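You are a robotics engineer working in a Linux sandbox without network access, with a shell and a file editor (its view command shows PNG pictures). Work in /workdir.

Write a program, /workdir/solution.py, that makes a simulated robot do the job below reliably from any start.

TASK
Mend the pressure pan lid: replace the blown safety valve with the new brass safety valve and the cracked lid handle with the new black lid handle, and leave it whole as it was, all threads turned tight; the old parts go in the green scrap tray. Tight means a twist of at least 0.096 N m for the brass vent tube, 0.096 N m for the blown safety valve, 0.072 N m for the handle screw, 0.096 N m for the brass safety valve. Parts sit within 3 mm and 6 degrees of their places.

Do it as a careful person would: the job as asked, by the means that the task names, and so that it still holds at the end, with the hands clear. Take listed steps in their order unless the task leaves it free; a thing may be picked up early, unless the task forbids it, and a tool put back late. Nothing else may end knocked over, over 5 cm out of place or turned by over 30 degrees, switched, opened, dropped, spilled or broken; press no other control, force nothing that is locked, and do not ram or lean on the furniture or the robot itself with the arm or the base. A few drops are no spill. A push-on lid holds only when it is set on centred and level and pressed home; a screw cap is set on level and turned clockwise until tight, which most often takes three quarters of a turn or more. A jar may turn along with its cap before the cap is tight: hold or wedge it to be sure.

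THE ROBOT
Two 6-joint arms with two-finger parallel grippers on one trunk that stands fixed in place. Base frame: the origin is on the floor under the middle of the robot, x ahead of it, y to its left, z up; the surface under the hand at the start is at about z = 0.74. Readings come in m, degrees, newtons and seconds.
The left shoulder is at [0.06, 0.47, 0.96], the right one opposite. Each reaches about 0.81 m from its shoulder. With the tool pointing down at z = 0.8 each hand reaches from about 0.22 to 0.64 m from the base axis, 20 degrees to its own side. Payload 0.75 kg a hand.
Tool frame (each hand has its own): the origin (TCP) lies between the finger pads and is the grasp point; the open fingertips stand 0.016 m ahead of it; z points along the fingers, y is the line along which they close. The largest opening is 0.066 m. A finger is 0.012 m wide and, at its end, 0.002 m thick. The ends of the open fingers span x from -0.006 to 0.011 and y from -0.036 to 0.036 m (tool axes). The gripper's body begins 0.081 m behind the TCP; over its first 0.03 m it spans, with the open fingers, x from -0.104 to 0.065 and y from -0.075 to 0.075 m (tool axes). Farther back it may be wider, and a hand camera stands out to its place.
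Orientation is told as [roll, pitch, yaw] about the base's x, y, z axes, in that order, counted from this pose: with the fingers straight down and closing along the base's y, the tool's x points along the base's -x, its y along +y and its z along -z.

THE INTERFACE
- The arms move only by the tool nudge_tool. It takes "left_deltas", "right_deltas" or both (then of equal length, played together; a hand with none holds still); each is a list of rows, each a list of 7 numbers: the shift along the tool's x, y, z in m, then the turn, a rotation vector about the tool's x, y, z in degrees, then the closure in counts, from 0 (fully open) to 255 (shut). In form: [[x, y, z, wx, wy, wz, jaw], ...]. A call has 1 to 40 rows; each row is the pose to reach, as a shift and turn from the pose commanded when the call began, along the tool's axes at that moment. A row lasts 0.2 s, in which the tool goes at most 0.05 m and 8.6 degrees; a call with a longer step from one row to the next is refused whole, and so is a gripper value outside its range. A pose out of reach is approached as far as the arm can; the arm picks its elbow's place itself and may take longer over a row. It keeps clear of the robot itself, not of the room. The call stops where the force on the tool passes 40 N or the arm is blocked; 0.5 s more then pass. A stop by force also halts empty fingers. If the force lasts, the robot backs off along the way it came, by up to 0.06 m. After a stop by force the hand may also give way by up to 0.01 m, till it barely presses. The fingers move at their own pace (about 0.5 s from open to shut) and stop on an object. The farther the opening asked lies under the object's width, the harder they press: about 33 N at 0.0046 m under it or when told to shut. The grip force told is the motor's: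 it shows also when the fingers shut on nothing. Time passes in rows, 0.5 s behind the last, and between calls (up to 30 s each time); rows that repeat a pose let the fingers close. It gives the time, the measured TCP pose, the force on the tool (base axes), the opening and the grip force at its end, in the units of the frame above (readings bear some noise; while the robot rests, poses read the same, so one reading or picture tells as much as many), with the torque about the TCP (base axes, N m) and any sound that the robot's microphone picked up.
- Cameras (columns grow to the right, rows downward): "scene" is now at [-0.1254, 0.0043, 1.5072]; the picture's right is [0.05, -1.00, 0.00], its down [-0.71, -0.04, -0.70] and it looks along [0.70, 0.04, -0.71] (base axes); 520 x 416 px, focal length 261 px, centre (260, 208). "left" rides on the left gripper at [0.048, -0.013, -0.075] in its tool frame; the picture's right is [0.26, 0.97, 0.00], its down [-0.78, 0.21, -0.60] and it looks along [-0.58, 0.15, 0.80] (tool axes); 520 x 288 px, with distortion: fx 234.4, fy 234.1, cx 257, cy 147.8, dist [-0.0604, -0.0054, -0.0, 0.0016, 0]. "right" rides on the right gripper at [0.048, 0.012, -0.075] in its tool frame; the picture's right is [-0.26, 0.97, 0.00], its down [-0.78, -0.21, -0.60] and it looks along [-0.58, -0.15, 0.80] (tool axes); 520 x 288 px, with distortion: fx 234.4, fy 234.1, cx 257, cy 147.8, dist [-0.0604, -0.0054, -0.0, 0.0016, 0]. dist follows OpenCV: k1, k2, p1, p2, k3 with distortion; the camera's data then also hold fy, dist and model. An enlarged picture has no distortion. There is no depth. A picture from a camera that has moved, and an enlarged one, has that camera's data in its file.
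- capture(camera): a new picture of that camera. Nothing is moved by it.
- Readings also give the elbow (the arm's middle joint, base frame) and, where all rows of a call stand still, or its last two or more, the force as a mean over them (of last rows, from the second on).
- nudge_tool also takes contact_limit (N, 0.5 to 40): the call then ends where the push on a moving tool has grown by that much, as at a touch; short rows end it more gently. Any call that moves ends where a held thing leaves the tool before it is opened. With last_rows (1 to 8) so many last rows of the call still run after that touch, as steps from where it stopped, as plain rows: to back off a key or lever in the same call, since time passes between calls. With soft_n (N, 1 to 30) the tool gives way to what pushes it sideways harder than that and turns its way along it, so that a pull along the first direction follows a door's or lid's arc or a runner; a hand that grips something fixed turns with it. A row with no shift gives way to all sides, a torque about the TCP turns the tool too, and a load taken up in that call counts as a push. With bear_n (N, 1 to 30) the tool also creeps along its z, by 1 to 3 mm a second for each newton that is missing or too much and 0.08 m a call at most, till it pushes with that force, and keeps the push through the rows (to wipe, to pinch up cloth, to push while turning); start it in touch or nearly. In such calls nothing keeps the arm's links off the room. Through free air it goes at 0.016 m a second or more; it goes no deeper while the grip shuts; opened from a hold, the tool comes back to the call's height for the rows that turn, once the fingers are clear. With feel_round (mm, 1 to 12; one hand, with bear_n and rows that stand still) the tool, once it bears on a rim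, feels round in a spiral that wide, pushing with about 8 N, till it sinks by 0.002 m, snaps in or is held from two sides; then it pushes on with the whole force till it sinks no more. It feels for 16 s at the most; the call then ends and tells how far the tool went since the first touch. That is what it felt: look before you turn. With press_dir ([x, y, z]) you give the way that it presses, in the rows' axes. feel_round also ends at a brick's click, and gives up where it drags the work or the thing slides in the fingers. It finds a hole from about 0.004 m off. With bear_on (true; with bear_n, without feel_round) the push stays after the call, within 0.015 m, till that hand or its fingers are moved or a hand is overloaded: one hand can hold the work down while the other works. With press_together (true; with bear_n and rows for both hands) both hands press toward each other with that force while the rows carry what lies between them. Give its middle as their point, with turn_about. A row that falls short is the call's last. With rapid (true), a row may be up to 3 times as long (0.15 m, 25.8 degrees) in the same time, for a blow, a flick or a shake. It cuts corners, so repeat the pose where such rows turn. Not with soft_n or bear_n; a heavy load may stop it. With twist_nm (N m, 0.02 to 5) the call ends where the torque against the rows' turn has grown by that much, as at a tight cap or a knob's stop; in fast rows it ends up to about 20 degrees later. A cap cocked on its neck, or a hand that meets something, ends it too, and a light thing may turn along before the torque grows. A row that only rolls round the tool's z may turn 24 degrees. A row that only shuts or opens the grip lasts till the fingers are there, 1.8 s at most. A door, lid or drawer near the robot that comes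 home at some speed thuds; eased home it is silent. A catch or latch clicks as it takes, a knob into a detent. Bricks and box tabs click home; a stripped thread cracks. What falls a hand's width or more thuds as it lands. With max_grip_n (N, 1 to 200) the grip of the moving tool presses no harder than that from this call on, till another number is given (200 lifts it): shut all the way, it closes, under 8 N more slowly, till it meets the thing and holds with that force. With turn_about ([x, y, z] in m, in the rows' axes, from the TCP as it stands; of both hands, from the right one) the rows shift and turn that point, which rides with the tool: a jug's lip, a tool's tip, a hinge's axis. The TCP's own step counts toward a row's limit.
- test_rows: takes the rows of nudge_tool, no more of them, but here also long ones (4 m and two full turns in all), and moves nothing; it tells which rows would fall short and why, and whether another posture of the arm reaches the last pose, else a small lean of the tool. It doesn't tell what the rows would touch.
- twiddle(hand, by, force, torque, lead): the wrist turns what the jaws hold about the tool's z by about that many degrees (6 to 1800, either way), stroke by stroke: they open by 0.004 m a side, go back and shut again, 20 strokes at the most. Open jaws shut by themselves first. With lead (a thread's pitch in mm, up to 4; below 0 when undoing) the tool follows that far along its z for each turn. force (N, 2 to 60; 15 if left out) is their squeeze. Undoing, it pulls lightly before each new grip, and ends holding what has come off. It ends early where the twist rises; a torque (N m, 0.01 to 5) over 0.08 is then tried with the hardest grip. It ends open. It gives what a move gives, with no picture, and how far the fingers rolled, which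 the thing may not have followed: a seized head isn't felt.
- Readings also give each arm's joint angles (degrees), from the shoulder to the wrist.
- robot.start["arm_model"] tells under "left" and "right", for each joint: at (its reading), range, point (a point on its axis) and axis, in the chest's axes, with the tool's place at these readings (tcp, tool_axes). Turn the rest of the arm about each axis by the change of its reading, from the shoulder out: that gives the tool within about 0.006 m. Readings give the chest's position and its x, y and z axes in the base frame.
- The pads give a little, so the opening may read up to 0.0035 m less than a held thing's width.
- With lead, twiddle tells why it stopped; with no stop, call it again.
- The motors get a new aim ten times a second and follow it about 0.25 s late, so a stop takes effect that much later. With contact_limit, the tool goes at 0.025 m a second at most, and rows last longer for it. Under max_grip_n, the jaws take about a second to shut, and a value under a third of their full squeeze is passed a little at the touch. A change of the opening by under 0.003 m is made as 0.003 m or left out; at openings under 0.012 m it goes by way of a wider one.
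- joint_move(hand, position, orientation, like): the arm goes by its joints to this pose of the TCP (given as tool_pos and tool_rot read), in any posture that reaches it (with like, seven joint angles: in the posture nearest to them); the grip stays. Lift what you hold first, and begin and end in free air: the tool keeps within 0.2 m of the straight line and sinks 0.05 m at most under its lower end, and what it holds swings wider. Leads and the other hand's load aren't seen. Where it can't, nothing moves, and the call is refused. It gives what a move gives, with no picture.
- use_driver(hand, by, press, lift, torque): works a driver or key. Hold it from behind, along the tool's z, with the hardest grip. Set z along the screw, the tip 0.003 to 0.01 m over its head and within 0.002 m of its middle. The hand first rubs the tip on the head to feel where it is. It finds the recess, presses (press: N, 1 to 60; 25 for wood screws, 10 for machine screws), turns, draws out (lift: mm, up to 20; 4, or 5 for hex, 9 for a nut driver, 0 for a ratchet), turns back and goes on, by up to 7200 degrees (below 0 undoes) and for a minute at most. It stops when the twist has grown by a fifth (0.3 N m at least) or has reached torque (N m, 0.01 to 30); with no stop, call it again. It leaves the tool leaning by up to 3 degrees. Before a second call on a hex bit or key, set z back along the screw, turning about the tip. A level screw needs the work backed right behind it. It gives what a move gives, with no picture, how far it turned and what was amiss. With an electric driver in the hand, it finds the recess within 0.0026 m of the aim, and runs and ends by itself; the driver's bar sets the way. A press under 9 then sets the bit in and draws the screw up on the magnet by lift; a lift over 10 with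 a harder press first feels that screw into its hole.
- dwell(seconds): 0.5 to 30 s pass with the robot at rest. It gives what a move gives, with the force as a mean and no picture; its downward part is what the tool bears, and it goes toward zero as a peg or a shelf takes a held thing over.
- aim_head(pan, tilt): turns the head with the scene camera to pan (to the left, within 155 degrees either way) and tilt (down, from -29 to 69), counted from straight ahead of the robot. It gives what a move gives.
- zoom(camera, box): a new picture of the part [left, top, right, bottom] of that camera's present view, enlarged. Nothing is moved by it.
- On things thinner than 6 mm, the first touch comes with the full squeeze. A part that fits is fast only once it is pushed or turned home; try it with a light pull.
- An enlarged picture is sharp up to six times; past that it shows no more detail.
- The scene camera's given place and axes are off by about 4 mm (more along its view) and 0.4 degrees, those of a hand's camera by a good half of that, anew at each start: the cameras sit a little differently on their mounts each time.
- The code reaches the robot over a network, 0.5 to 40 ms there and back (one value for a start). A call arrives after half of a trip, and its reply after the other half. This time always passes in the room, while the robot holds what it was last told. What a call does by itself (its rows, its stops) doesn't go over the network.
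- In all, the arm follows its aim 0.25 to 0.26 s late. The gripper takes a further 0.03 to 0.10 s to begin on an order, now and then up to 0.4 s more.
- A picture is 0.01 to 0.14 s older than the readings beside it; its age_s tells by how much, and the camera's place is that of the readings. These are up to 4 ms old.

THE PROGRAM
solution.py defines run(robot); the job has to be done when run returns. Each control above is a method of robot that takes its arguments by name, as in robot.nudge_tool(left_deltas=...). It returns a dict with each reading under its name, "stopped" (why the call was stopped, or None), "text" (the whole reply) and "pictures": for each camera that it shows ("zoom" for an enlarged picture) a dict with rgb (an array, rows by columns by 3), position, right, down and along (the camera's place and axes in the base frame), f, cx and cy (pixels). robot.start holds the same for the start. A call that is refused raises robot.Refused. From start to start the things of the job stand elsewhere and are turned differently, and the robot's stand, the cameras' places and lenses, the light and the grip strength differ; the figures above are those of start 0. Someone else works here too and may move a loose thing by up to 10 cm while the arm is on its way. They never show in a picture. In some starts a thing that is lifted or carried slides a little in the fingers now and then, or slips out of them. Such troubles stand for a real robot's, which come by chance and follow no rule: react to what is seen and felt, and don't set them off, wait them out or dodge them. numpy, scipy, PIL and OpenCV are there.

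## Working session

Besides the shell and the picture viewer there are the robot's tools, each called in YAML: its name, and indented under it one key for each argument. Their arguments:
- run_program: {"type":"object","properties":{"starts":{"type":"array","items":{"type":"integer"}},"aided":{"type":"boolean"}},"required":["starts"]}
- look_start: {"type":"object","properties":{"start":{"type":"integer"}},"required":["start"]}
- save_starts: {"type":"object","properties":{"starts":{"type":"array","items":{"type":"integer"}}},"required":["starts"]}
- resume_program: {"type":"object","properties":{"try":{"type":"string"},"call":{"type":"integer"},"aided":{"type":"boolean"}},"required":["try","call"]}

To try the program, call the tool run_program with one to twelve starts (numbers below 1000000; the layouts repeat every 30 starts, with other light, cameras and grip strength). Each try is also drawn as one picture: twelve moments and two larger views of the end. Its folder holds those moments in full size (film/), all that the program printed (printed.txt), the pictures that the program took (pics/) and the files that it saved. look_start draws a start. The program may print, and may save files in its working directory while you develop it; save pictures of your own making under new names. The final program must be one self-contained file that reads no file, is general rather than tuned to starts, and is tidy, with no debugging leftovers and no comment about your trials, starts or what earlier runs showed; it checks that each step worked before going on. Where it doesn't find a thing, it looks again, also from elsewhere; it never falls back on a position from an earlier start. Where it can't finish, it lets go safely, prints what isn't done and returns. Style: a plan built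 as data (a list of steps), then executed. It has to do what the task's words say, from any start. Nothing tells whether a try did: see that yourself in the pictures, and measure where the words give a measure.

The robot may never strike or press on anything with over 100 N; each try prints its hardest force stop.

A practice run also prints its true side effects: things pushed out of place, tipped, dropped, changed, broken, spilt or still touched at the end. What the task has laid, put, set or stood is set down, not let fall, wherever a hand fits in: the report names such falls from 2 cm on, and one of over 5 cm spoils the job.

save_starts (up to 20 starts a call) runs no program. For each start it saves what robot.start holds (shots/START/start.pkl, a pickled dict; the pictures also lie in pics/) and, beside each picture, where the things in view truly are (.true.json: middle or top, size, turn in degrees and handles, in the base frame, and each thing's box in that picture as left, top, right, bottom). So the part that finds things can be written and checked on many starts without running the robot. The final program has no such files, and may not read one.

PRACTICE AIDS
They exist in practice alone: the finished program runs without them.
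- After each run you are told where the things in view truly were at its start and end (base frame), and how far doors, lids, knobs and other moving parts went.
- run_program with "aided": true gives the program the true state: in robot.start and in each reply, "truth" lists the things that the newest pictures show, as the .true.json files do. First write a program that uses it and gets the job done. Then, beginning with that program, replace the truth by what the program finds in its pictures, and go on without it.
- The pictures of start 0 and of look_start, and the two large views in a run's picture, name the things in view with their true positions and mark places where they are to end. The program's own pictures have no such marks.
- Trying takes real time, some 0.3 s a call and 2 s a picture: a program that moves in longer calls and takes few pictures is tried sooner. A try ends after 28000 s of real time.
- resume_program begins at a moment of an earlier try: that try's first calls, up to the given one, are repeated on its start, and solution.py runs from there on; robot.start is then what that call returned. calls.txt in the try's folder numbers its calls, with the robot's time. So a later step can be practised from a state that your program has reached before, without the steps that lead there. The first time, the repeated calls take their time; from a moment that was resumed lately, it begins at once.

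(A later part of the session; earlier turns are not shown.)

```bash
cd /workdir; sed -n '/STEP 2 /,$p' runs/024_start0/log.txt | cut -c1-190 | head -330
```

```text
#66 STEP 2 undo the outer screw t 64.2 real 87
#69    travel l 3 to [391.9  68.6 827.1] miss [ 1.2 -1.2  1.2 -0.3 -0.1  0.2]
#71   sight l lid 0.87 n841 w0 [ 0.2 -0.5 -0.  -0.  -0.   0.1] offs [-0.   0.1 -0.4  0.4 -1.4  0.9] at 403 178 y-96.0 TRUE 395 171 760 y-96 t0 0.7s
#71   refit l outer screw 0.84 n184 w0 moved [-0.1  0.   0.2 -0.   0.1  0. ] on lid [110.    0.   52.2] y0 t0 TRUE 386 73 785 y-96 t0
#76     settle 4 [-0.7 -0.  -0.8  0.4  0.3 -0. ]
#78   sight l lid 0.89 n705 w0 [-0.5  0.3 -0.1 -0.  -0.  -0.1] offs [ 0.   0.1 -0.4  0.4 -1.4  1. ] at 404 179 y-96.1 TRUE 395 171 760 y-96 t0 0.5s
#78   refit l outer screw 0.85 n158 w0 moved [-0.1  0.   0.2  0.  -0.5 -0. ] on lid [109.8   0.   52.4] y0 t0 TRUE 386 73 785 y-96 t0
#78     line_up 0 [-0.4  0.5 -9.1  0.4  0.4 -0.1]
#79     plumb off 1.0 F [-0.5  1.1  2.9]
#84     line_up 5 [-1.9  1.9 -3.5  0.5  0.7  0.1]
#86     sink 2 left 1.1 xyz [393.1  65.1 794.9] F [-2.2  2.4  2.3]
#88     sink 2 left 1.6 xyz [392.6  62.5 794.4] F [-4.1  4.4  4.8]
#89     bear 4 xyz [392.6  62.4 794.3] F [ 2.6 -1.8  4.6]
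#90     roll 21.0 {} q -78.5 T 0.081 op 13.7
#91     grip l 0.0 7.3 32.8
#92     bear 6 xyz [393.   62.7 794.8] F [0.6 0.3 5.5]
#93     roll -42.0 {} q -37.0 T 0.047 op 7.3
#94     bear 4 xyz [394.9  62.6 795. ] F [ 0.1 -0.2  3.9]
#95     grip l 0.013 13.4 0.0
#97   sight l lid 0.75 n1033 w0 [ 4.4  3.2  0.   0.  -0.  -2.1] offs [ 0.   0.1 -0.4  0.4 -1.4  1. ] at 409 174 y-98.1 TRUE 401 166 760 y-98 t0 0.7s
#98     roll 24.6 {} q -61.7 T -0.038 op 13.4
#98   wrench False along -2.1 wound -45
#100   sight l lid 0.87 n688 w0 [-0.  -0.3  0.1 -0.  -0.   0. ] offs [ 0.   0.1 -0.4  0.4 -1.4  1. ] at 409 174 y-98.1 TRUE 401 166 760 y-98 t0 0.5s
#100   refit l outer screw 0.94 n142 w0 moved [-0.1  0.1 -0.1  0.3 -0.4  0. ] on lid [109.9   0.1  52.5] y45 t0 TRUE 388 68 785 y-85 t0
#101     plumb off -1.2 F [ 5.1 -3.7 -4.5]
#102     settle 1 [-0.8  0.7 -0.5  0.6  0.3  0.1]
#102     line_up 0 [-0.8  0.7 -3.   0.6  0.3  0.1]
#104     sink 2 left 0.5 xyz [393.5  64.9 794.4] F [0.3 2.4 1.7]
#106     sink 2 left 1.4 xyz [393.6  64.9 794.2] F [-5.2  5.5  4.6]
#107     bear 4 xyz [393.4  65.  794.2] F [-2.5  2.5  1.6]
#108     roll 21.0 {} q -80.5 T 0.058 op 13.4
#109     grip l 0.0 7.6 32.8
#110     bear 6 xyz [391.1  63.7 795.2] F [ 2.3 -1.9  5.4]
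#111     roll -42.0 {} q -38.5 T -0.010 op 7.3
#112     bear 4 xyz [391.6  64.6 795.2] F [-3.9  3.1  0.6]
#113     grip l 0.013 13.4 0.0
#115   sight l lid 0.76 n1003 w0 [-1.  -1.9 -0.4 -0.   0.  -0.9] offs [ 0.   0.1 -0.4  0.3 -1.4  1. ] at 409 175 y-99.0 TRUE 400 167 760 y-98 t0 0.8s
#116     roll 22.7 {} q -60.8 T -0.031 op 13.4
#116   wrench False along -0.9 wound -89
#118   sight l lid 0.85 n678 w0 [-0.  -0.2  0.2 -0.  -0.  -0.1] offs [ 0.   0.1 -0.4  0.3 -1.4  1. ] at 409 175 y-99.0 TRUE 400 167 760 y-98 t0 0.4s
#118   refit l outer screw 0.90 n167 w0 moved [-0.1  0.  -0.   0.  -0.8 -0. ] on lid [109.8   0.   52.5] y89 t0 TRUE 385 69 785 y-50 t0
#119     bear 4 xyz [391.3  66.1 795. ] F [-3.1  3.8  0.6]
#122     strokes 14 21 -21.0 xyz [391.3  66.8 795.2] F [ 1.9 -1.7  1.5]
#124   sight l lid 0.86 n646 w0 [-0.8 -0.1  0.4  0.  -0.   0. ] offs [ 0.   0.1 -0.4  0.3 -1.4  1. ] at 408 176 y-99.0 TRUE 400 168 760 y-98 t0 0.5s
#124   refit l outer screw 0.89 n203 w0 moved [-0.2 -0.  -0.1 -0.2 -0.6 -0. ] on lid [109.8   0.   53.7] y-42 t0 TRUE 386 70 786 y153 t0
#125     bear 4 xyz [391.1  67.8 794.5] F [-0.6  0.7  0.1]
#128     strokes 14 21 -21.0 xyz [391.   67.7 794.8] F [-0.2  0.2  0. ]
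#130   sight l lid 0.84 n623 w0 [-1.1 -0.  -0.1 -0.  -0.   0.2] offs [ 0.1  0.1 -0.4  0.3 -1.4  1. ] at 408 177 y-98.8 TRUE 400 169 760 y-98 t0 0.5s
#130   refit l outer screw 0.92 n203 w0 moved [-0.3  0.  -0.   0.  -0.7 -0. ] on lid [109.7   0.   55. ] y-174 t0 TRUE 386 72 787 y-27 t0
#131     bear 4 xyz [390.7  68.6 794.6] F [-1.3  1.3  0. ]
#134     strokes 14 21 -21.0 xyz [391.   69.1 795. ] F [-2.6  2.7  1. ]
#136   sight l lid 0.86 n600 w0 [-1.5  0.4  0.1  0.  -0.   0.4] offs [ 0.1  0.1 -0.4  0.3 -1.4  1. ] at 408 178 y-98.4 TRUE 400 171 760 y-98 t0 0.4s
#136   refit l outer screw 0.92 n203 w0 moved [-0.3 -0.   0.1 -0.2 -0.9  0. ] on lid [109.6  -0.   56.4] y53 t0 TRUE 386 73 789 y145 t0
#137     bear 4 xyz [390.8  69.9 794.6] F [-2.4  2.5  0.9]
#140     strokes 13 21 -21.0 xyz [390.3  70.3 794.9] F [-1.8  2.6  0. ]
#142   sight l lid 0.87 n585 w0 [-0.8 -2.1 -0.1 -0.   0.  -0.8] offs [ 0.1  0.1 -0.4  0.3 -1.4  1. ] at 408 179 y-99.2 TRUE 399 171 760 y-99 t0 0.5s
#142   refit l outer screw 0.89 n204 w0 moved [-0.3  0.2  0.8  0.2 -0.8  0. ] on lid [109.7   0.1  57.6] y-120 t0 TRUE 385 74 790 y-75 t0
#143     bear 4 xyz [390.1  71.  794.9] F [-0.5  0.8  0.5]
#144     roll 0.0 {} q -57.6 T 0.041 op 12.9
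#145     grip l 0.0 7.6 33.1
#146     plumb off -0.9 F [ 3.1 -3.5 -4.7]
#148     plumb off 0.2 F [-2.6  2.   3.1]
#149     bear 0 xyz [389.   71.9 795. ] F [ 0.8 -0.6 -0.5]
#150     grip l 0.013 12.6 0.0
#151     plumb off 1.1 F [ 8.2 -7.5 -3.3]
#151   is_free True
#151 STEP 3 undo the inner screw t 263.0 real 464
#154    travel l 3 to [393.9  93.7 827.1] miss [-1.1 -1.4 -1.3 -0.1  0.1 -0.1]
#156   sight l lid 0.88 n891 w0 [-0.8 -1.1  0.2 -0.   0.  -0.3] offs [ 0.1  0.1 -0.5  0.3 -1.4  1.1] at 407 180 y-99.5 TRUE 398 172 760 y-99 t0 0.6s
#156   refit l inner screw 0.95 n184 w0 moved [-0.2  0.   0.4  0.2 -0.9  0. ] on lid [85.8  0.  52.4] y0 t0 TRUE 387 99 785 y-99 t0
#158     settle 1 [0.3 0.6 0.6 0.  0.2 0. ]
#160   sight l lid 0.84 n772 w0 [ 0.1 -0.2  0.  -0.   0.   0.1] offs [ 0.1  0.1 -0.4  0.3 -1.5  1. ] at 407 180 y-99.4 TRUE 398 172 760 y-99 t0 0.5s
#160   refit l inner screw 0.94 n193 w0 moved [-0.  -0.   0.   0.2 -0.1  0. ] on lid [85.8 -0.  52.4] y0 t1 TRUE 387 99 785 y-99 t0
#161     line_up 1 [ 0.3  0.2 -9.4 -0.1  0.3  0.2]
#162     plumb off 0.1 F [-0.4  0.7  2.4]
#167     line_up 5 [ 0.3  0.1 -1.6 -0.3  0.3  0.2]
#169     sink 2 left 0.6 xyz [392.7  95.  792.9] F [-2.7  1.5  0.9]
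#171     sink 2 left 0.8 xyz [392.8  94.7 792.1] F [ 2.7 -2.2  3.9]
#172     bear 4 xyz [392.6  94.9 792.1] F [-0.2  0.3  1.3]
#173     roll 19.0 {} q -70.3 T 0.012 op 12.9
#174     grip l 0.0 7.8 32.9
#175     bear 6 xyz [393.   95.  792.4] F [ 1.4 -1.8  2.6]
#176     roll -38.0 {} q -32.7 T -0.029 op 7.8
#177     bear 4 xyz [392.3  95.6 792.5] F [-4.   4.2 -0.4]
#178     grip l 0.013 12.9 0.2
#180   sight l lid 0.67 n791 w0 [-0.8 -0.3  0.1  0.  -0.  -0.2] offs [ 0.1  0.1 -0.5  0.3 -1.5  1. ] at 407 180 y-99.6 TRUE 399 173 760 y-99 t0 0.7s
#181     roll 19.1 {} q -51.1 T 0.027 op 12.9
#181   wrench False along -0.2 wound -37
#183   sight l lid 0.80 n691 w0 [-0.1  0.1  0.1 -0.   0.   0.1] offs [ 0.1  0.1 -0.4  0.3 -1.5  1.1] at 407 180 y-99.5 TRUE 399 173 760 y-99 t0 0.6s
#183   refit l inner screw 0.85 n190 w0 moved [-0.1 -0.  -0.1  0.3 -0.7 -0. ] on lid [85.8 -0.1 52.4] y37 t0 TRUE 387 99 785 y-62 t0
#184     bear 4 xyz [392.1  95.9 792.3] F [ 1.9 -2.2  0.8]
#185     roll 19.0 {} q -69.6 T -0.000 op 12.9
#186     grip l 0.0 7.6 33.5
#187     bear 6 xyz [392.   96.3 792.3] F [-0.8  0.4  3.2]
#188     roll -38.0 {} q -31.9 T -0.033 op 7.6
#189     bear 4 xyz [391.4  97.  792.2] F [-3.6  3.5 -0. ]
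#190     grip l 0.013 12.6 0.1
#192   sight l lid 0.68 n794 w0 [-1.1 -1.8  0.2 -0.  -0.  -0.7] offs [ 0.1  0.1 -0.5  0.3 -1.5  1.1] at 407 182 y-100.2 TRUE 398 174 760 y-100 t0 0.7s
#193     roll 20.5 {} q -51.6 T 0.024 op 12.6
#193   wrench False along -0.7 wound -76
#195   sight l lid 0.74 n689 w0 [-0.1  0.3 -0.3 -0.   0.   0. ] offs [ 0.1  0.1 -0.5  0.2 -1.5  1.1] at 407 182 y-100.2 TRUE 398 174 760 y-100 t0 0.6s
#195   refit l inner screw 0.85 n205 w0 moved [-0.  -0.3  0.3  0.6 -0.5  0. ] on lid [85.9 -0.3 52.8] y76 t0 TRUE 385 101 785 y-25 t0
#196     bear 4 xyz [391.9  97.1 792.2] F [ 2.1 -2.9  1.3]
#199     strokes 14 19 -19.0 xyz [392.2  98.  792.3] F [ 3.9 -4.4  1.2]
#201   sight l lid 0.60 n691 w0 [-1.3  1.   0.5 -0.   0.   1. ] offs [ 0.1  0.1 -0.5  0.2 -1.5  1.1] at 407 183 y-99.2 TRUE 398 176 760 y-99 t0 0.6s
#201   refit l inner screw 0.89 n226 w0 moved [-0.2 -0.9 -0.8  1.2 -0.4 -0. ] on lid [85.8 -0.9 53.2] y-111 t1 TRUE 386 102 786 y109 t0
#202     bear 4 xyz [393.2  98.6 792.8] F [ 1.7 -2.4  0.8]
#205     strokes 14 19 -19.0 xyz [392.3  98.9 792.2] F [ 1.5 -1.5  0.6]
#207   sight l lid 0.65 n725 w0 [-0.8 -1.2 -0.3  0.   0.  -0.7] offs [ 0.1  0.1 -0.5  0.3 -1.5  1.1] at 407 184 y-99.9 TRUE 398 177 760 y-99 t0 0.6s
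#207   refit l inner screw 0.83 n225 w0 moved [-0.4  0.5  0.1 -0.1 -0.6  0. ] on lid [85.5  0.5 54.5] y60 t0 TRUE 386 103 787 y-105 t0
#208     bear 4 xyz [392.4  98.8 792.2] F [ 0.  -0.3  1. ]
#211     strokes 14 19 -19.0 xyz [391.3  99.2 792.4] F [-3.1  2.8  0.9]
#213   sight l lid 0.73 n686 w0 [ 0.3 -1.6 -0.1  0.   0.  -1.1] offs [ 0.   0.1 -0.5  0.3 -1.5  1.1] at 407 183 y-101.0 TRUE 399 176 760 y-100 t0 0.5s
#213   refit l inner screw 0.88 n225 w0 moved [-0.6  0.7  0.  -0.4 -0.7 -0. ] on lid [85.4  0.8 55.7] y-127 t0 TRUE 385 103 788 y23 t0
#214     plumb off -0.2 F [ 6.3 -6.1 -4.8]
#216     settle 2 [ 0.6 -0.8  0.9 -0.6 -0.1  0. ]
#218     line_up 2 [-0.3  0.6 -1.8 -0.2  0.1 -0.1]
#219     sink 1 left -0.1 xyz [389.7  98.4 792.4] F [-5.   5.6  1.9]
#221     sink 2 left 0.8 xyz [390.   98.4 792.3] F [-0.3 -0.6  8.3]
#222     bear 4 xyz [389.9  98.4 792.3] F [-0.8  0.8  4.7]
#225     strokes 14 19 -19.0 xyz [391.2  99.6 792.5] F [ 1.7 -1.7  2.6]
#227   sight l lid 0.69 n752 w0 [-1.3 -0.4 -0.1 -0.   0.1 -0.6] offs [ 0.   0.1 -0.5  0.4 -1.6  1. ] at 407 184 y-101.6 TRUE 399 178 760 y-101 t0 0.5s
#227   refit l inner screw 0.86 n225 w0 moved [-0.7  0.6 -0.2 -0.3 -1.1  0. ] on lid [85.3  0.6 56.6] y44 t1 TRUE 385 105 790 y170 t0
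#228     plumb off -2.5 F [ 2.4 -2.7 -5. ]
#231     settle 3 [ 0.1  0.6  0.4  0.1 -0.5  0.1]
#236     line_up 5 [ 0.2  0.8 -2.3  0.1 -0.5  0.2]
#237     sink 1 left 0.0 xyz [389.5  99.  792.5] F [-5.   5.3  2.6]
#239     sink 2 left 1.1 xyz [390.2  98.6 792.5] F [-1.7  2.1  5.6]
#240     bear 4 xyz [390.1  98.6 792.5] F [-1.5  1.4  1.8]
#241     strokes 5 19 -19.0 xyz [389.9  99.1 792.6] F [-0.2  0.1  1.4]
#243   sight l lid 0.63 n729 w0 [-0.4  1.1 -0.1 -0.   0.   0.8] offs [ 0.1  0.1 -0.5  0.4 -1.6  1. ] at 408 185 y-100.8 TRUE 399 178 760 y-101 t0 0.4s
#243   refit l inner screw 0.86 n222 w0 moved [-0.2 -0.6  0.2  1.  -0.6 -0. ] on lid [85.8 -0.6 57. ] y-125 t1 TRUE 385 105 790 y-8 t0
#244     plumb off -1.4 F [ 3.3 -3.8 -4.1]
#246     settle 2 [ 0.9 -0.8  0.7 -0.2 -0.6  0.2]
#251     line_up 5 [ 0.2 -0.8 -0.7 -0.  -0.2 -0.1]
#253     sink 2 left 0.3 xyz [390.9 100.2 792.7] F [-1.   1.4  1.7]
#255     sink 2 left 1.1 xyz [391.2 100.1 792.5] F [-1.7  1.9  7.2]
#256     bear 4 xyz [391.1 100.1 792.5] F [-1.1  0.9  3. ]
#257     roll 0.0 {} q -53.5 T -0.011 op 12.9
#258     grip l 0.0 7.8 33.2
#259     plumb off -1.6 F [ 5.8 -6.4 -4.6]
#261     plumb off 0.8 F [-0.5  0.4  2.8]
#262     bear 0 xyz [390.9  99.7 793.3] F [-1.2  1.7 -1.4]
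#263     grip l 0.013 12.9 0.2
#264     plumb off -1.4 F [ 3.7 -4.9 -2.9]
#264   is_free True
#264 STEP 4 stand the inner screw in the rack t 501.1 real 1197
#264  TAKE left inner screw cost 0.4 lean 1 open 23 tip [-1.   1.7 -2. ] q [ 48.  38.  82.  -1.  61. -59.]
#266    travel l 2 to [390.2  98.5 832.5] miss [ 0.6  0.4 -0.1 -0.1 -0.  -0. ]
#268   sight l lid 0.54 n969 w0 [ 1.1 -0.2 -0.3 -0.   0.  -0.2] offs [ 0.   0.1 -0.5  0.4 -1.6  1. ] at 408 183 y-101.1 TRUE 399 178 760 y-101 t0 1.4s
#268   refit l inner screw 0.91 n226 w0 moved [-0.5  0.5  0.2 -0.4 -0.1  0. ] on lid [85.2 -0.1 57.3] y-125 t0 TRUE 385 104 790 y20 t0
#272     settle 3 [ 0.5  1.  -1.1  0.2  0.1  0. ]
#274   sight l lid 0.58 n888 w0 [-0.2 -0.3  0.  -0.   0.  -0.1] offs [ 0.   0.1 -0.5  0.4 -1.6  1.1] at 408 183 y-101.1 TRUE 399 178 760 y-101 t0 0.5s
#274   refit l inner screw 0.90 n225 w0 moved [-0.1  0.   0.2 -0.2  0.  -0. ] on lid [85.1 -0.1 57.5] y-125 t0 TRUE 385 104 790 y20 t0
#279     line_up 5 [  0.2  -0.5 -12.2   0.    0.3  -0.1]
#280     plumb off 1.9 F [-0.1  0.8  2.3]
#285     line_up 5 [-2.   0.9 -3.8  0.2  0.7  0. ]
#286     sink 1 left -1.0 xyz [390.9  99.3 794.8] F [-5.   5.2  1.8]
#287     grip l 0.0 7.8 33.1
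#288     plumb off 0.4 F [ 7.3 -8.5 -3. ]
#289   refit l inner screw 0.90 n136 w0 moved [ 0.  -0.  -0.2 -0.2 -0.2 -0. ] on left [ 0.9 -0.1 12.6] y-60 t1 TRUE 385 105 812 y20 t1
#289  PUT left inner screw repair tray [-70.4   0.   22. ] 150 cost 0.3 lean 1 open 23 q [ 12.  19. 128.  -1.  35. -82.]
#292    travel l 3 to [374.2 405.2 808.6] miss [-1.1  0.9 -1.9  0.5  0.3 -0.1]
#294   sight l repair tray 0.89 n768 w0 [ 5.1 -1.   0.8 -0.3 -0.6  0.5] offs [ 0.1 -0.  -0.   0.2 -1.3  1. ] at 445 402 y-3.1 TRUE 440 405 760 y-92 t0 0.3s
#295   refit l inner screw 0.92 n138 w0 moved [ 0.1 -0.  -0.1 -0.2  0.1 -0. ] on left [ 1.  -0.1 12.6] y-60 t0 TRUE 366 407 805 y34 t0
#296    travel l 1 to [374.6 405.  795.3] miss [ 0.9 -0.7 -0.1 -0.2 -0.1  0.3]
#299     settle 2 [ 0.1 -0.6 -0.4 -0.2 -0.3  0.1]
#301   sight l repair tray 0.89 n612 w0 [-0.2 -0.1  0.2 -0.   0.2 -0.2] offs [ 0.2 -0.1  0.1  0.1 -1.6  1.1] at 445 402 y-3.3 TRUE 440 405 760 y-92 t0 0.3s
#301   refit l inner screw 0.93 n200 w0 moved [-0.  -0.   0.1  0.1 -0.  -0. ] on left [ 0.9 -0.1 12.7] y-60 t0 TRUE 370 408 772 y34 t1
#306     line_up 5 [-2.3  0.4 -4.   0.1  0.2 -0.3]
#307     sink 1 left -0.2 xyz [372.7 406.5 754.7] F [-2.2  0.3  1.4]
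#308     plumb off 0.2 F [-1.7  0.   4.3]
#310     sink 2 left 1.1 xyz [373.7 406.4 745. ] F [-5.6  0.4 12. ]
#311     bear 2 xyz [374.6 405.4 759.6] F [ 2.5 -0.9  3.5]
#312     grip l 0.0233 23.8 0.1
#313     plumb off 1.9 F [ 4.5 -0.6 -5.3]
#315   sight l repair tray 0.91 n631 w0 [-1.2  0.2 -0.3 -0.   0.1 -0.1] offs [ 0.2 -0.1  0.1 -0.  -1.7  1.2] at 444 402 y-3.4 TRUE 438 405 760 y-92 t0 0.5s
#315   refit l inner screw 0.88 n227 w0 moved [ 0.4  0.   0.3  0.4 -0.1 -0. ] on repair tray [-69.7  -0.   22.3] y150 t0 TRUE 369 408 755 y34 t0
#315 STEP 5 stand the outer screw in the rack t 556.8 real 1293
#317    travel l 2 to [386.6  75.7 853.9] miss [ 2.2 -2.1  5.4 -1.  -0.4  0.2]
#319   sight l lid 0.70 n1098 w0 [-2.9 -1.7 -1.7 -0.2  0.4 -1.1] offs [ 0.2 -0.2 -0.1  0.2 -1.8  1.2] at 409 184 y-102.1 TRUE 398 178 760 y-101 t0 0.7s
#319   refit l outer screw 0.89 n229 w0 moved [ 0.2 -0.6  0.2  0.3  0.4  0. ] on lid [109.9  -0.5  57.8] y-120 t0 TRUE 380 81 790 y-6 t0
#319  TAKE left outer screw cost 1.1 lean 1 open 23 tip [ 2.5 -4.3 -2. ] q [ 50.  40.  77.  -0.  64. 126.]
#321    travel l 2 to [386.7  81.2 833.2] miss [-0.1 -0.7  0.4 -0.2 -0.3 -0.4]
#323   sight l lid 0.62 n985 w0 [-0.6 -0.7  0.5 -0.  -0.   0.1] offs [ 0.2 -0.1 -0.3  0.2 -1.8  1.2] at 409 184 y-102.1 TRUE 398 178 760 y-101 t0 0.6s
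#323   refit l outer screw 0.81 n228 w0 moved [ 0.   0.3  0.  -0.2  0.4 -0.1] on lid [110.   -0.1  57.8] y-120 t0 TRUE 380 81 790 y-6 t0
#325     settle 1 [-0.3  0.1 -0.9  0.3  0.2 -0. ]
#327   sight l lid 0.61 n795 w0 [-0.2 -0.4  0.2  0.  -0.  -0.2] offs [ 0.2 -0.  -0.3  0.2 -1.8  1.3] at 409 184 y-102.2 TRUE 398 178 760 y-101 t0 0.6s
#327   refit l outer screw 0.78 n225 w0 moved [ 0.2 -0.   0.   0.4 -0.5 -0. ] on lid [110.2  -0.1  57.9] y-120 t0 TRUE 380 81 790 y-6 t0
#328     line_up 1 [ -0.4   0.4 -12.7  -0.2  -0.4   0.1]
#329     plumb off 1.7 F [-3.2  3.5  1.7]
#334     line_up 5 [-2.2  1.2 -3.9 -0.1  0.2  0. ]
#336     sink 2 left 1.2 xyz [389.8  79.5 797.6] F [-1.5  1.5  2.4]
#337     grip l 0.0 7.8 33.0
#338     plumb off -0.9 F [ 4.2 -6.2 -4.5]
#339   refit l outer screw 0.91 n131 w0 moved [ 0.1 -0.1  0.   0.  -0.6  0. ] on left [ 3.5 -0.1 15.2] y119 t1 TRUE 384 79 811 y-4 t1
#339  PUT left outer screw repair tray [-30.3   0.   22. ] 120 cost 0.2 lean 1 open 23 q [  9.  23. 119.   1.  40.  64.]
#342    travel l 3 to [415.5 406.7 810.9] miss [-0.5  0.5 -1.   0.1  0.2  0. ]
#344   sight l repair tray 0.81 n794 w0 [ 4.3 -0.1  1.2  0.1 -0.8  0.5] offs [ 0.2  0.  -0.1  0.4 -1.3  0.9] at 444 402 y-3.1 TRUE 438 405 760 y-92 t0 0.4s
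#345   refit l outer screw 0.97 n128 w0 moved [ 0.  -0.  -0.1  0.1 -0.   0. ] on left [ 3.5 -0.1 15.1] y119 t0 TRUE 405 406 803 y-25 t1
#346    travel l 1 to [415.6 406.5 797.7] miss [ 1.  -0.3 -0.2  0.1  0.1 -0.1]
#349     settle 2 [ 0.2  0.2  0.4 -0.1 -0.2 -0.1]
#351   sight l repair tray 0.85 n539 w0 [-0.2  0.2 -0.7  0.2 -0.  -0. ] offs [ 0.1  0.  -0.2  0.6 -1.2  0.7] at 444 402 y-3.0 TRUE 438 405 760 y-92 t0 0.3s
#351   refit l outer screw 0.90 n192 w0 moved [ 0.   0.   0.  -0.   0.1  0. ] on left [ 3.5 -0.1 15.1] y119 t0 TRUE 408 406 772 y-24 t1
#355     line_up 4 [-2.5  0.5 -4.3 -0.1  0.3  0.1]
#356     sink 1 left -0.4 xyz [411.8 403.1 754. ] F [ 0.9 -0.4  3.1]
#357     plumb off 1.0 F [-3.   1.1  9.5]
#359     sink 2 left 2.0 xyz [412.2 403.1 745.4] F [-2.7  0.3  6.2]
#360     bear 2 xyz [414.4 405.9 762.5] F [ 3.8 -0.6 -1.1]
#361     grip l 0.0233 23.8 0.1
#362     plumb off 1.6 F [-0.9 -0.1 -5.7]
#364   sight l repair tray 0.87 n585 w0 [-0.7 -0.1  0.   0.1 -0.  -0. ] offs [-0.   0.  -0.2  0.8 -1.2  0.5] at 443 402 y-3.0 TRUE 437 405 760 y-92 t0 0.4s
#364   refit l outer screw 0.77 n227 w0 moved [-0.5 -0.5  0.2 -0.3 -0.9  0.1] on repair tray [-30.6  -0.5  22.2] y119 t0 TRUE 407 405 755 y-24 t0
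#364 STEP 6 lay the guard in the repair tray t 617.6 real 1389
#367    travel l 3 to [386.7  81.6 854.6] miss [ 1.2 -2.5  1.8 -0.6  0.   0.3]
#369   sight l lid 0.59 n866 w0 [-1.5  0.5 -1.8 -0.2  0.1 -1.4] offs [ 0.1 -0.1 -0.3  0.8 -1.2  0.6] at 412 184 y-103.7 TRUE 400 177 760 y-100 t0 0.6s
#369   refit l guard 0.82 n520 w0 moved [ 1.4  1.4 -0.5 -0.3 -0.4  0.3] on lid [ 1.8  0.5 -1.2] y0 t0 TRUE 386 89 801 y-103 t0
#369  TAKE left guard cost 0.2 lean 0 open 48 tip [124.5   0.   57. ] q [ 51.  43.  72.  -0.  67. -53.]
#370    travel l 1 to [384.   61.  843.3] miss [ 0.9 -2.2  1.9 -0.5 -0.2 -0.1]
#372   sight l lid 0.58 n334 w0 [-1.7 -0.5  0.1 -0.1  0.1  0.1] offs [ 0.2 -0.1 -0.4  0.8 -1.3  0.6] at 412 184 y-103.7 TRUE 400 177 760 y-100 t0 0.3s
#372   refit l guard 0.86 n461 w0 moved [ 1.4  0.  -0.4 -0.5  1.4  0.1] on lid [ 1.8 -0.2  1.1] y0 t1 TRUE 386 89 801 y-103 t0
#373     settle 0 [-0.  -0.7 -0.9 -0.  -0.4  0.3]
#375   sight l lid 0.54 n347 w0 [-0.3 -0.1  0.3 -0.  -0.   0. ] offs [ 0.2 -0.  -0.4  0.7 -1.3  0.7] at 412 184 y-103.7 TRUE 400 177 760 y-100 t0 0.8s
#375   refit l guard 0.84 n452 w0 moved [ 0.3 -0.   0.  -0.4 -0.3 -0.2] on lid [ 2.4 -0.2  0.5] y0 t1 TRUE 386 89 801 y-103 t0
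#376     line_up 1 [ -0.3   0.3 -21.   -0.3   0.4  -0.1]
#377     plumb off 1.4 F [-2.8  4.   2.2]
#382     line_up 5 [-0.2  0.6 -2.2 -0.9  0.1  0.1]
#384     sink 2 left -0.1 xyz [383.7  59.3 796.5] F [-3.7  4.3  1.6]
#385     grip l 0.0 32.8 32.9
#386     plumb off -2.2 F [ 5.3 -7.4 -4.4]
#387   refit l guard 0.74 n293 w0 moved [ 0.5  0.  -0.5 -0.3  0.2 -0.5] on left [125.   -0.3  74. ] y179 t0 TRUE 386 89 821 y-102 t1
#387  PUT left guard repair tray [ 45. 105. -46.] -90 cost 0.2 lean 1 open 48 q [ 12.  35.  99.  -2.  48. -81.]
#390    travel l 3 to [452.  381.1 784.8] miss [-0.   1.4 -0.1  0.3 -0.4  0.1]
#392   sight l repair tray 0.73 n275 w0 [ 1.7 -2.2  1.6 -0.  -0.3 -0.2] offs [ 0.   0.1 -0.3  0.8 -1.2  0.6] at 443 402 y-3.0 TRUE 437 405 760 y-92 t0 0.3s
#393   refit l guard 0.75 n289 w0 moved [0.  0.  0.4 0.4 0.6 0.1] on left [125.5  -0.5  73.3] y179 t1 TRUE 446 410 788 y-92 t1
#394    travel l 1 to [486.9 378.9 772.4] miss [-0.1 -1.2 -0.5 -0.2  0.2 -0.2]
#397     settle 2 [-0.5  1.1 -0.6  0.4 -0.  -0.1]
#402     line_up 5 [-2.9  0.2 -4.7  0.3  0.5  0.1]
#404     sink 2 left 0.2 xyz [490.5 406.1 742.8] F [-2.6  1.5  9.8]
#405     bear 2 xyz [488.9 378.6 750.1] F [-1.2  0.1  3.4]
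#406     grip l 0.0483 48.7 0.1
#407     plumb off -0.2 F [ 4.5 -1.6 -5.3]
#409   sight l repair tray 0.77 n243 w0 [-0.   0.2  0.5 -0.  -0.  -0. ] offs [ 0.   0.2 -0.3  0.7 -1.2  0.6] at 443 402 y-3.0 TRUE 437 405 760 y-92 t0 0.3s
#409   refit l guard 0.77 n453 w0 moved [-0.2 -0.5 -0.3  0.3 -0.4 -0.3] on repair tray [ 48.7 104.1 -46.6] y-90 t0 TRUE 484 407 755 y-93 t0
#409 STEP 7 lay the cracked handle in the scrap tray t 675.9 real 1463
#411    travel l 2 to [385.7  75.4 848.8] miss [ 0.4 -2.2  4.1 -0.6  0.3  0.2]
#413   sight l lid 0.61 n357 w0 [ 0.2  0.3 -1.6 -0.1 -0.3  3.1] offs [ 0.1  0.1 -0.4  0.4 -1.   0.6] at 407 185 y-100.9 TRUE 400 177 760 y-100 t0 0.5s
#413   refit l cracked handle 0.84 n556 w0 moved [ 0.2 -0.  -0.7 -0.4  1.  -2.7] on lid [-0.5  4.9  1.2] y-2 t1 TRUE 375 47 769 y-103 t0
#416    travel l 2 to [ 280.1  549.8 1064. ] miss [ 1.2 -0.7 -0.1  0.3  0.7 -0.1]
#418    travel r 5 to [367.1  43.9 870.1] miss [-2.8  2.4  6.1  0.7  0.1  0.3]
#420   sight r lid 0.56 n572 w0 [10.1 -1.3 -6.3 -0.2 -2.8  0.2] offs [-0.   0.  -0.2  0.7 -2.5  0.3] at 409 188 y-101.2 TRUE 400 177 760 y-100 t0 0.6s
#420   refit r cracked handle 0.88 n456 w0 moved [-2.3  3.9 -0.6  0.3 -0.7  1.8] on lid [-2.3  5.5 -0.8] y0 t0 TRUE 375 47 769 y-103 t0
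#420  TAKE right cracked handle cost 1.1 lean 15 open 39 tip [170.7   0.   36.5] q [ 55.  49.  67.   7.  53. -28.]
#421    travel r 1 to [379.1  22.4 820. ] miss [ 0.3  0.6  4.2  0.3 -0.2  0.4]
#423   sight r lid 0.66 n311 w0 [-2.1  1.8 -0.7  0.   0.3  1.2] offs [ 0.3 -0.5  0.5  0.2 -2.5  1.8] at 409 188 y-101.0 TRUE 400 177 760 y-100 t0 0.3s
#423   refit r cracked handle 0.95 n469 w0 moved [ 1.2 -2.3  0.7  0.  -0.6 -1.1] on lid [-0.4  5.4 -1.4] y-2 t0 TRUE 375 47 769 y-103 t0
#425     settle 1 [-0.1  0.6  0.3 -0.1  0.1 -0.5]
#427   sight r lid 0.66 n338 w0 [-0.1 -0.1 -0.  -0.1  0.1  0.2] offs [ 0.4 -0.5  0.5 -0.  -2.4  2.1] at 409 188 y-100.9 TRUE 400 177 760 y-100 t0 0.4s
#427   refit r cracked handle 0.89 n508 w0 moved [ 0.3  0.   0.5  0.3 -0.1 -0.1] on lid [-0.1  5.8 -1. ] y-2 t0 TRUE 375 47 769 y-103 t0
#432     line_up 5 [  0.    1.5 -18.8   0.2  -0.3   0. ]
#433     plumb off -1.3 F [-5.1 -6.4  2.1]
#434     line_up 1 [-0.  -0.  -0.6 -0.  -0.4  0.2]
#435     sink 1 left -0.6 xyz [375.1  20.5 776.7] F [-4.7 -7.7  1.9]
#436     grip r 0.0 29.4 32.5
#437     grip r 0.0393 39.5 0.1
#438     plumb off -1.1 F [ 5.3  6.6 -3.9]
#438 >>> Setback in 'lay the cracked handle in the scrap tray': the fingers missed the cracked handle
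#439     bear 0 xyz [375.3  19.7 793.9] F [-0.3 -0.4 -1.4]
#440     grip r None 39.5 0.1
#441     plumb off -0.4 F [ 6.1  7.8 -4.1]
#441 STEP 7 lay the cracked handle in the scrap tray t 728.8 real 1516
#444    travel r 2 to [ 280.1 -550.  1064. ] miss [ 2.5 -0.  -3.  -0.2  0.8  0.1]
#446    travel l 5 to [389.   78.7 848.3] miss [-2.4 -2.1  2.3 -0.6  0.3 -0.2]
#448   sight l lid 0.61 n410 w0 [ 3.1 -1.1  0.1  0.  -0.1 -0. ] offs [ 0.2  0.1 -0.4  0.4 -0.9  0.6] at 407 186 y-101.0 TRUE 400 177 760 y-100 t0 0.4s
#448   refit l cracked handle 0.81 n560 w0 moved [ 0.4 -1.7 -0.5 -0.8  1.5 -0.5] on lid [-0.9  4.6  1.4] y-2 t1 TRUE 375 48 769 y-103 t0
#451    travel l 2 to [ 280.1  549.8 1064. ] miss [ 1.5  1.  -0.8  0.3  0.6  0.2]
#453    travel r 5 to [373.   55.2 842.6] miss [-1.4  2.8  5.8  1.1  0.1  0.2]
#455   sight r lid 0.57 n526 w0 [-0.8  0.2  0.5  0.  -0.  -0.5] offs [ 0.4 -0.5  0.5  0.  -2.5  2.1] at 408 187 y-101.5 TRUE 400 177 760 y-100 t0 0.4s
#455   refit r cracked handle 0.92 n493 w0 moved [-2.6  2.4 -0.3  0.5 -0.9  1.2] on lid [-2.8  5.1 -0.7] y-1 t0 TRUE 375 48 769 y-103 t0
#455  TAKE right cracked handle cost 1.1 lean 15 open 39 tip [170.7   0.   36.5] q [ 55.  48.  68.   7.  53. -28.]
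#456    travel r 1 to [375.6  21.9 820.6] miss [-2.  -1.1  0.7 -0.4  0.2  0.2]
#458   sight r lid 0.66 n259 w0 [-0.9 -0.2 -0.2  0.   0.   0. ] offs [ 0.3 -0.5  0.6  0.  -2.5  2. ] at 408 187 y-101.5 TRUE 400 177 760 y-100 t0 0.4s
#458   refit r cracked handle 0.93 n464 w0 moved [ 0.8  0.5  0.   0.3 -0.8 -0.2] on lid [-1.3  6.2 -2.2] y-1 t0 TRUE 375 48 769 y-103 t0
#461     settle 2 [-0.3 -0.1 -0.  -0.3  0.1  0.1]
#463   sight r lid 0.67 n373 w0 [-0.7  1.  -0.3 -0.   0.   0.4] offs [ 0.4 -0.7  0.8 -0.1 -2.6  2.3] at 408 187 y-101.3 TRUE 400 177 760 y-100 t0 0.3s
#463   refit r cracked handle 0.88 n506 w0 moved [ 0.6 -1.1  0.6 -0.   0.2 -0.3] on lid [-0.8  5.7 -1.2] y-1 t0 TRUE 375 48 769 y-103 t0
#463     line_up 0 [ -0.3   0.1 -19.5  -0.2   0.1   0.2]
#464     plumb off 0.1 F [-4.2 -7.7  1.6]
#468     line_up 4 [-0.4 -0.6 -1.6  0.   0.   0.2]
#470     sink 2 left 0.3 xyz [375.6  21.  777.5] F [-4.4 -5.8  1.9]
#471     grip r 0.0 29.4 33.2
#472     grip r 0.0393 39.5 0.1
#473     plumb off -1.0 F [ 4.   7.9 -5.1]
#473 >>> Setback in 'lay the cracked handle in the scrap tray': the fingers missed the cracked handle
#474     bear 0 xyz [376.4  20.1 794.6] F [ 4.2  5.4 -0.5]
#475     grip r None 39.5 0.1
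#476     plumb off -4.1 F [ 2.4  4.3 -5.4]
#476 STEP 7 lay the cracked handle in the scrap tray t 791.8 real 1569
#479    travel r 2 to [ 280.1 -550.  1064. ] miss [ 1.1  0.6 -3.7 -0.4  0.6 -0.3]
#481    travel l 5 to [388.5  78.5 848.1] miss [-2.7 -2.3  4.2 -0.8  0.2  0.3]
#483   sight l lid 0.62 n384 w0 [ 1.6 -0.7  0.   0.  -0.1  0.3] offs [ 0.2  0.1 -0.4  0.4 -0.8  0.6] at 407 186 y-101.0 TRUE 400 177 760 y-100 t0 0.4s
#483   refit l cracked handle 0.83 n554 w0 moved [ 1.1 -1.5 -0.3 -0.9  1.5 -0. ] on lid [-1.   3.6  1.4] y-1 t1 TRUE 376 48 769 y-102 t0
#486    travel l 2 to [ 280.1  549.8 1064. ] miss [ 1.3 -0.3 -0.9  0.5  0.6  0.3]
#488    travel r 5 to [373.3  55.6 842.6] miss [-1.7  2.5  4.8  0.7  0.4  0.2]
#490   sight r lid 0.53 n568 w0 [ 0.   2.1  0.6 -0.   0.   0.6] offs [ 0.4 -0.6  0.8 -0.1 -2.6  2.3] at 408 186 y-100.4 TRUE 400 177 760 y-100 t0 0.4s
#490   refit r cracked handle 0.92 n507 w0 moved [-2.6  0.3 -0.4  0.6 -0.7  0.1] on lid [-3.1  4.2 -0.4] y-1 t0 TRUE 376 48 769 y-102 t0
#490  TAKE right cracked handle cost 1.1 lean 15 open 39 tip [170.7   0.   36.5] q [ 55.  49.  68.   8.  52. -29.]
#491    travel r 1 to [375.9  21.4 820.2] miss [-3.9 -1.5  0.2 -0.6  0.5  0.4]
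#493   sight r lid 0.70 n250 w0 [-0.7 -0.1  0.   0.   0.  -0. ] offs [ 0.4 -0.7  0.9 -0.1 -2.6  2.3] at 408 186 y-100.4 TRUE 400 177 760 y-100 t0 0.5s
#493   refit r cracked handle 0.93 n465 w0 moved [ 0.7  0.5  0.1  0.3 -1.  -0.2] on lid [-1.5  5.4 -2.2] y-2 t0 TRUE 376 48 769 y-102 t0
#496     settle 2 [ 0.4 -1.  -0.1 -0.  -0.2  0. ]
#498   sight r lid 0.68 n323 w0 [-0.4  0.  -0.3 -0.  -0.  -0.1] offs [ 0.4 -0.7  1.  -0.1 -2.7  2.2] at 408 187 y-100.5 TRUE 400 177 760 y-100 t0 0.3s
#498   refit r cracked handle 0.90 n510 w0 moved [ 0.5 -0.2  0.5 -0.   0.2  0.1] on lid [-1.1  5.  -1.4] y-2 t0 TRUE 376 48 769 y-102 t0
#501     line_up 3 [ -0.5  -0.4 -19.9   0.4   0.   -0.1]
#502     plumb off -0.5 F [-2.9 -3.9  1.5]
#507     line_up 5 [ 0.4  0.1 -1.5  0.9 -0.4 -0. ]
#509     sink 2 left -1.5 xyz [374.5  18.9 775.4] F [0.2 0.7 1.7]
#510     grip r 0.0 29.4 32.6
#511     grip r 0.0393 39.5 0.1
#512     plumb off -3.2 F [ 2.3  2.4 -4.3]
#512 Traceback (most recent call last):
  File "solution.py", line 1311, in take
    self.seize(arm, thing, choice)
    ~~~~~~~~~~^^^^^^^^^^^^^^^^^^^^
  File "solution.py", line 1837, in _sz
    T=thing.place@c.grip.tool; P(' TAKE',arm.side,thing.name,'cost %.1f'%c.cost,'lean',lean(T),'open',round(c.opening*1e3),'tip',carry(c.grip.tool,TIP)*1e3,'q',arm.posture(T).round()); _seiz
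                                                                                                                                                                                         ~~~~~
  File "solution.py", line 1304, in seize
    raise Trouble(f"the fingers missed the {thing.name}")
<run_path>.Trouble: the fingers missed the cracked handle
```

```bash
cd /workdir && cat > tools/lg.sh <<'E'
#!/bin/bash
# lg.sh run from to [grep -v pattern]
awk -v a=$2 -v b=$3 '{n=substr($1,2)+0; if(n>=a && n<=b && substr($1,1,1)=="#") print}' runs/$1/log.txt | grep -Ev "${4:-^\$}" | sed -E 's/offs \[[^]]*\] //; s/ +/ /g; s/\[ /[/g; s/ \]/]/g; s/ [0-9.]+s$//' | cut -c1-170
E
chmod +x tools/lg.sh; for s in 1 2 5 7 11; do echo == $s; grep -E "STEP|is_free|>>>|STOPPED|SOUND" runs/024_start$s/log.txt | cut -c1-130| tail -n +3; done
```

```text
== 1
#73 STEP 2 undo the outer screw t 77.8 real 109
#204   is_free False
#204 >>> Setback in 'undo the outer screw': the outer screw is not free yet
#207 STEP 2 undo the outer screw t 339.7 real 761
#257   is_free True
#257 STEP 3 undo the inner screw t 409.9 real 929
#386 STOPPED stopped in row 3 (left hand): the force on the tool passed its limit at 40 N (the readings are from after the stop); 
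#386 >>> Setback in 'undo the inner screw': the left arm stopped: stopped in row 3 (left hand): the force on the tool passed its l
#387 STOPPED stopped in row 3 (left hand): the force on the tool passed its limit at 40 N (the readings are from after the stop); 
#389 STEP 3 undo the inner screw t 661.8 real 1926
#436   is_free True
#436 STEP 4 stand the inner screw in the rack t 726.5 real 2091
#502 STEP 5 stand the outer screw in the rack t 806.9 real 2183
#535 >>> halted; real 2245
== 2
#73 STEP 2 undo the outer screw t 70.9 real 98
#203   is_free True
#203 STEP 3 undo the inner screw t 319.7 real 632
#281 STOPPED stopped in row 3 (left hand): the force on the tool passed its limit at 40 N (the readings are from after the stop); 
#281 >>> Setback in 'undo the inner screw': the left arm stopped: stopped in row 3 (left hand): the force on the tool passed its l
#284 STEP 3 undo the inner screw t 432.7 real 1086
#366   is_free False
#366 >>> Setback in 'undo the inner screw': the inner screw is not free yet
#369 STEP 3 undo the inner screw t 617.0 real 1668
  File "solution.py", line 1637, in is_free
#394 >>> halted; real 1769
== 5
#43 STEP 2 undo the outer screw t 36.8 real 50
#136   is_free False
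#136 >>> Setback in 'undo the outer screw': the outer screw is not free yet
#139 STEP 2 undo the outer screw t 245.8 real 505
#180   is_free True
#180 STEP 3 undo the inner screw t 303.1 real 613
#259 STOPPED stopped in row 3 (left hand): the force on the tool passed its limit at 40 N (the readings are from after the stop); 
#259 >>> Setback in 'undo the inner screw': the left arm stopped: stopped in row 3 (left hand): the force on the tool passed its l
#262 STEP 3 undo the inner screw t 417.4 real 975
#347   is_free True
#347 STEP 4 stand the inner screw in the rack t 604.6 real 1728
#392 STEP 5 stand the outer screw in the rack t 653.5 real 1793
#444 STEP 6 lay the guard in the repair tray t 719.8 real 1877
#482 STEP 7 lay the cracked handle in the scrap tray t 769.8 real 1930
#514 >>> halted; real 1980
== 7
#73 STEP 2 undo the outer screw t 78.8 real 107
#224   is_free True
#224 STEP 3 undo the inner screw t 360.6 real 790
#287 >>> Setback in 'undo the inner screw': the inner screw is not where it was
#299 STEP 3 undo the inner screw t 492.5 real 1315
#299 STEP 4 stand the inner screw in the rack t 492.5 real 1315
#323 SOUND ['heard: thud']
#324 STOPPED stopped in row 4 (left hand): the force on the tool passed its limit at 44 N (the readings are from after the stop); 
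#324 >>> Setback in 'stand the inner screw in the rack': the left arm stopped: stopped in row 4 (left hand): the force on the tool
#325 SOUND ['heard: thud, thud']
#325 STEP 4 stand the inner screw in the rack t 527.2 real 1423
#326 STOPPED stopped in row 2 (left hand): the force on the tool passed its limit at 55 N (the readings are from after the stop); 
#326 >>> halted; real 1428
== 11
#75 STEP 2 undo the outer screw t 82.9 real 102
#221   is_free True
#221 STEP 3 undo the inner screw t 351.9 real 767
#325 STOPPED stopped in row 21 (left hand): the force on the tool passed its limit at 40 N (the readings are from after the stop);
#325 >>> Setback in 'undo the inner screw': the left arm stopped: stopped in row 21 (left hand): the force on the tool passed its 
#328 STEP 3 undo the inner screw t 535.1 real 1362
#355 >>> Setback in 'undo the inner screw': the inner screw is not where it was
#367 STEP 3 undo the inner screw t 602.2 real 1492
#367 STEP 4 stand the inner screw in the rack t 602.2 real 1492
#399 SOUND ['heard: thud, thud']
#402 >>> halted; real 1571
```

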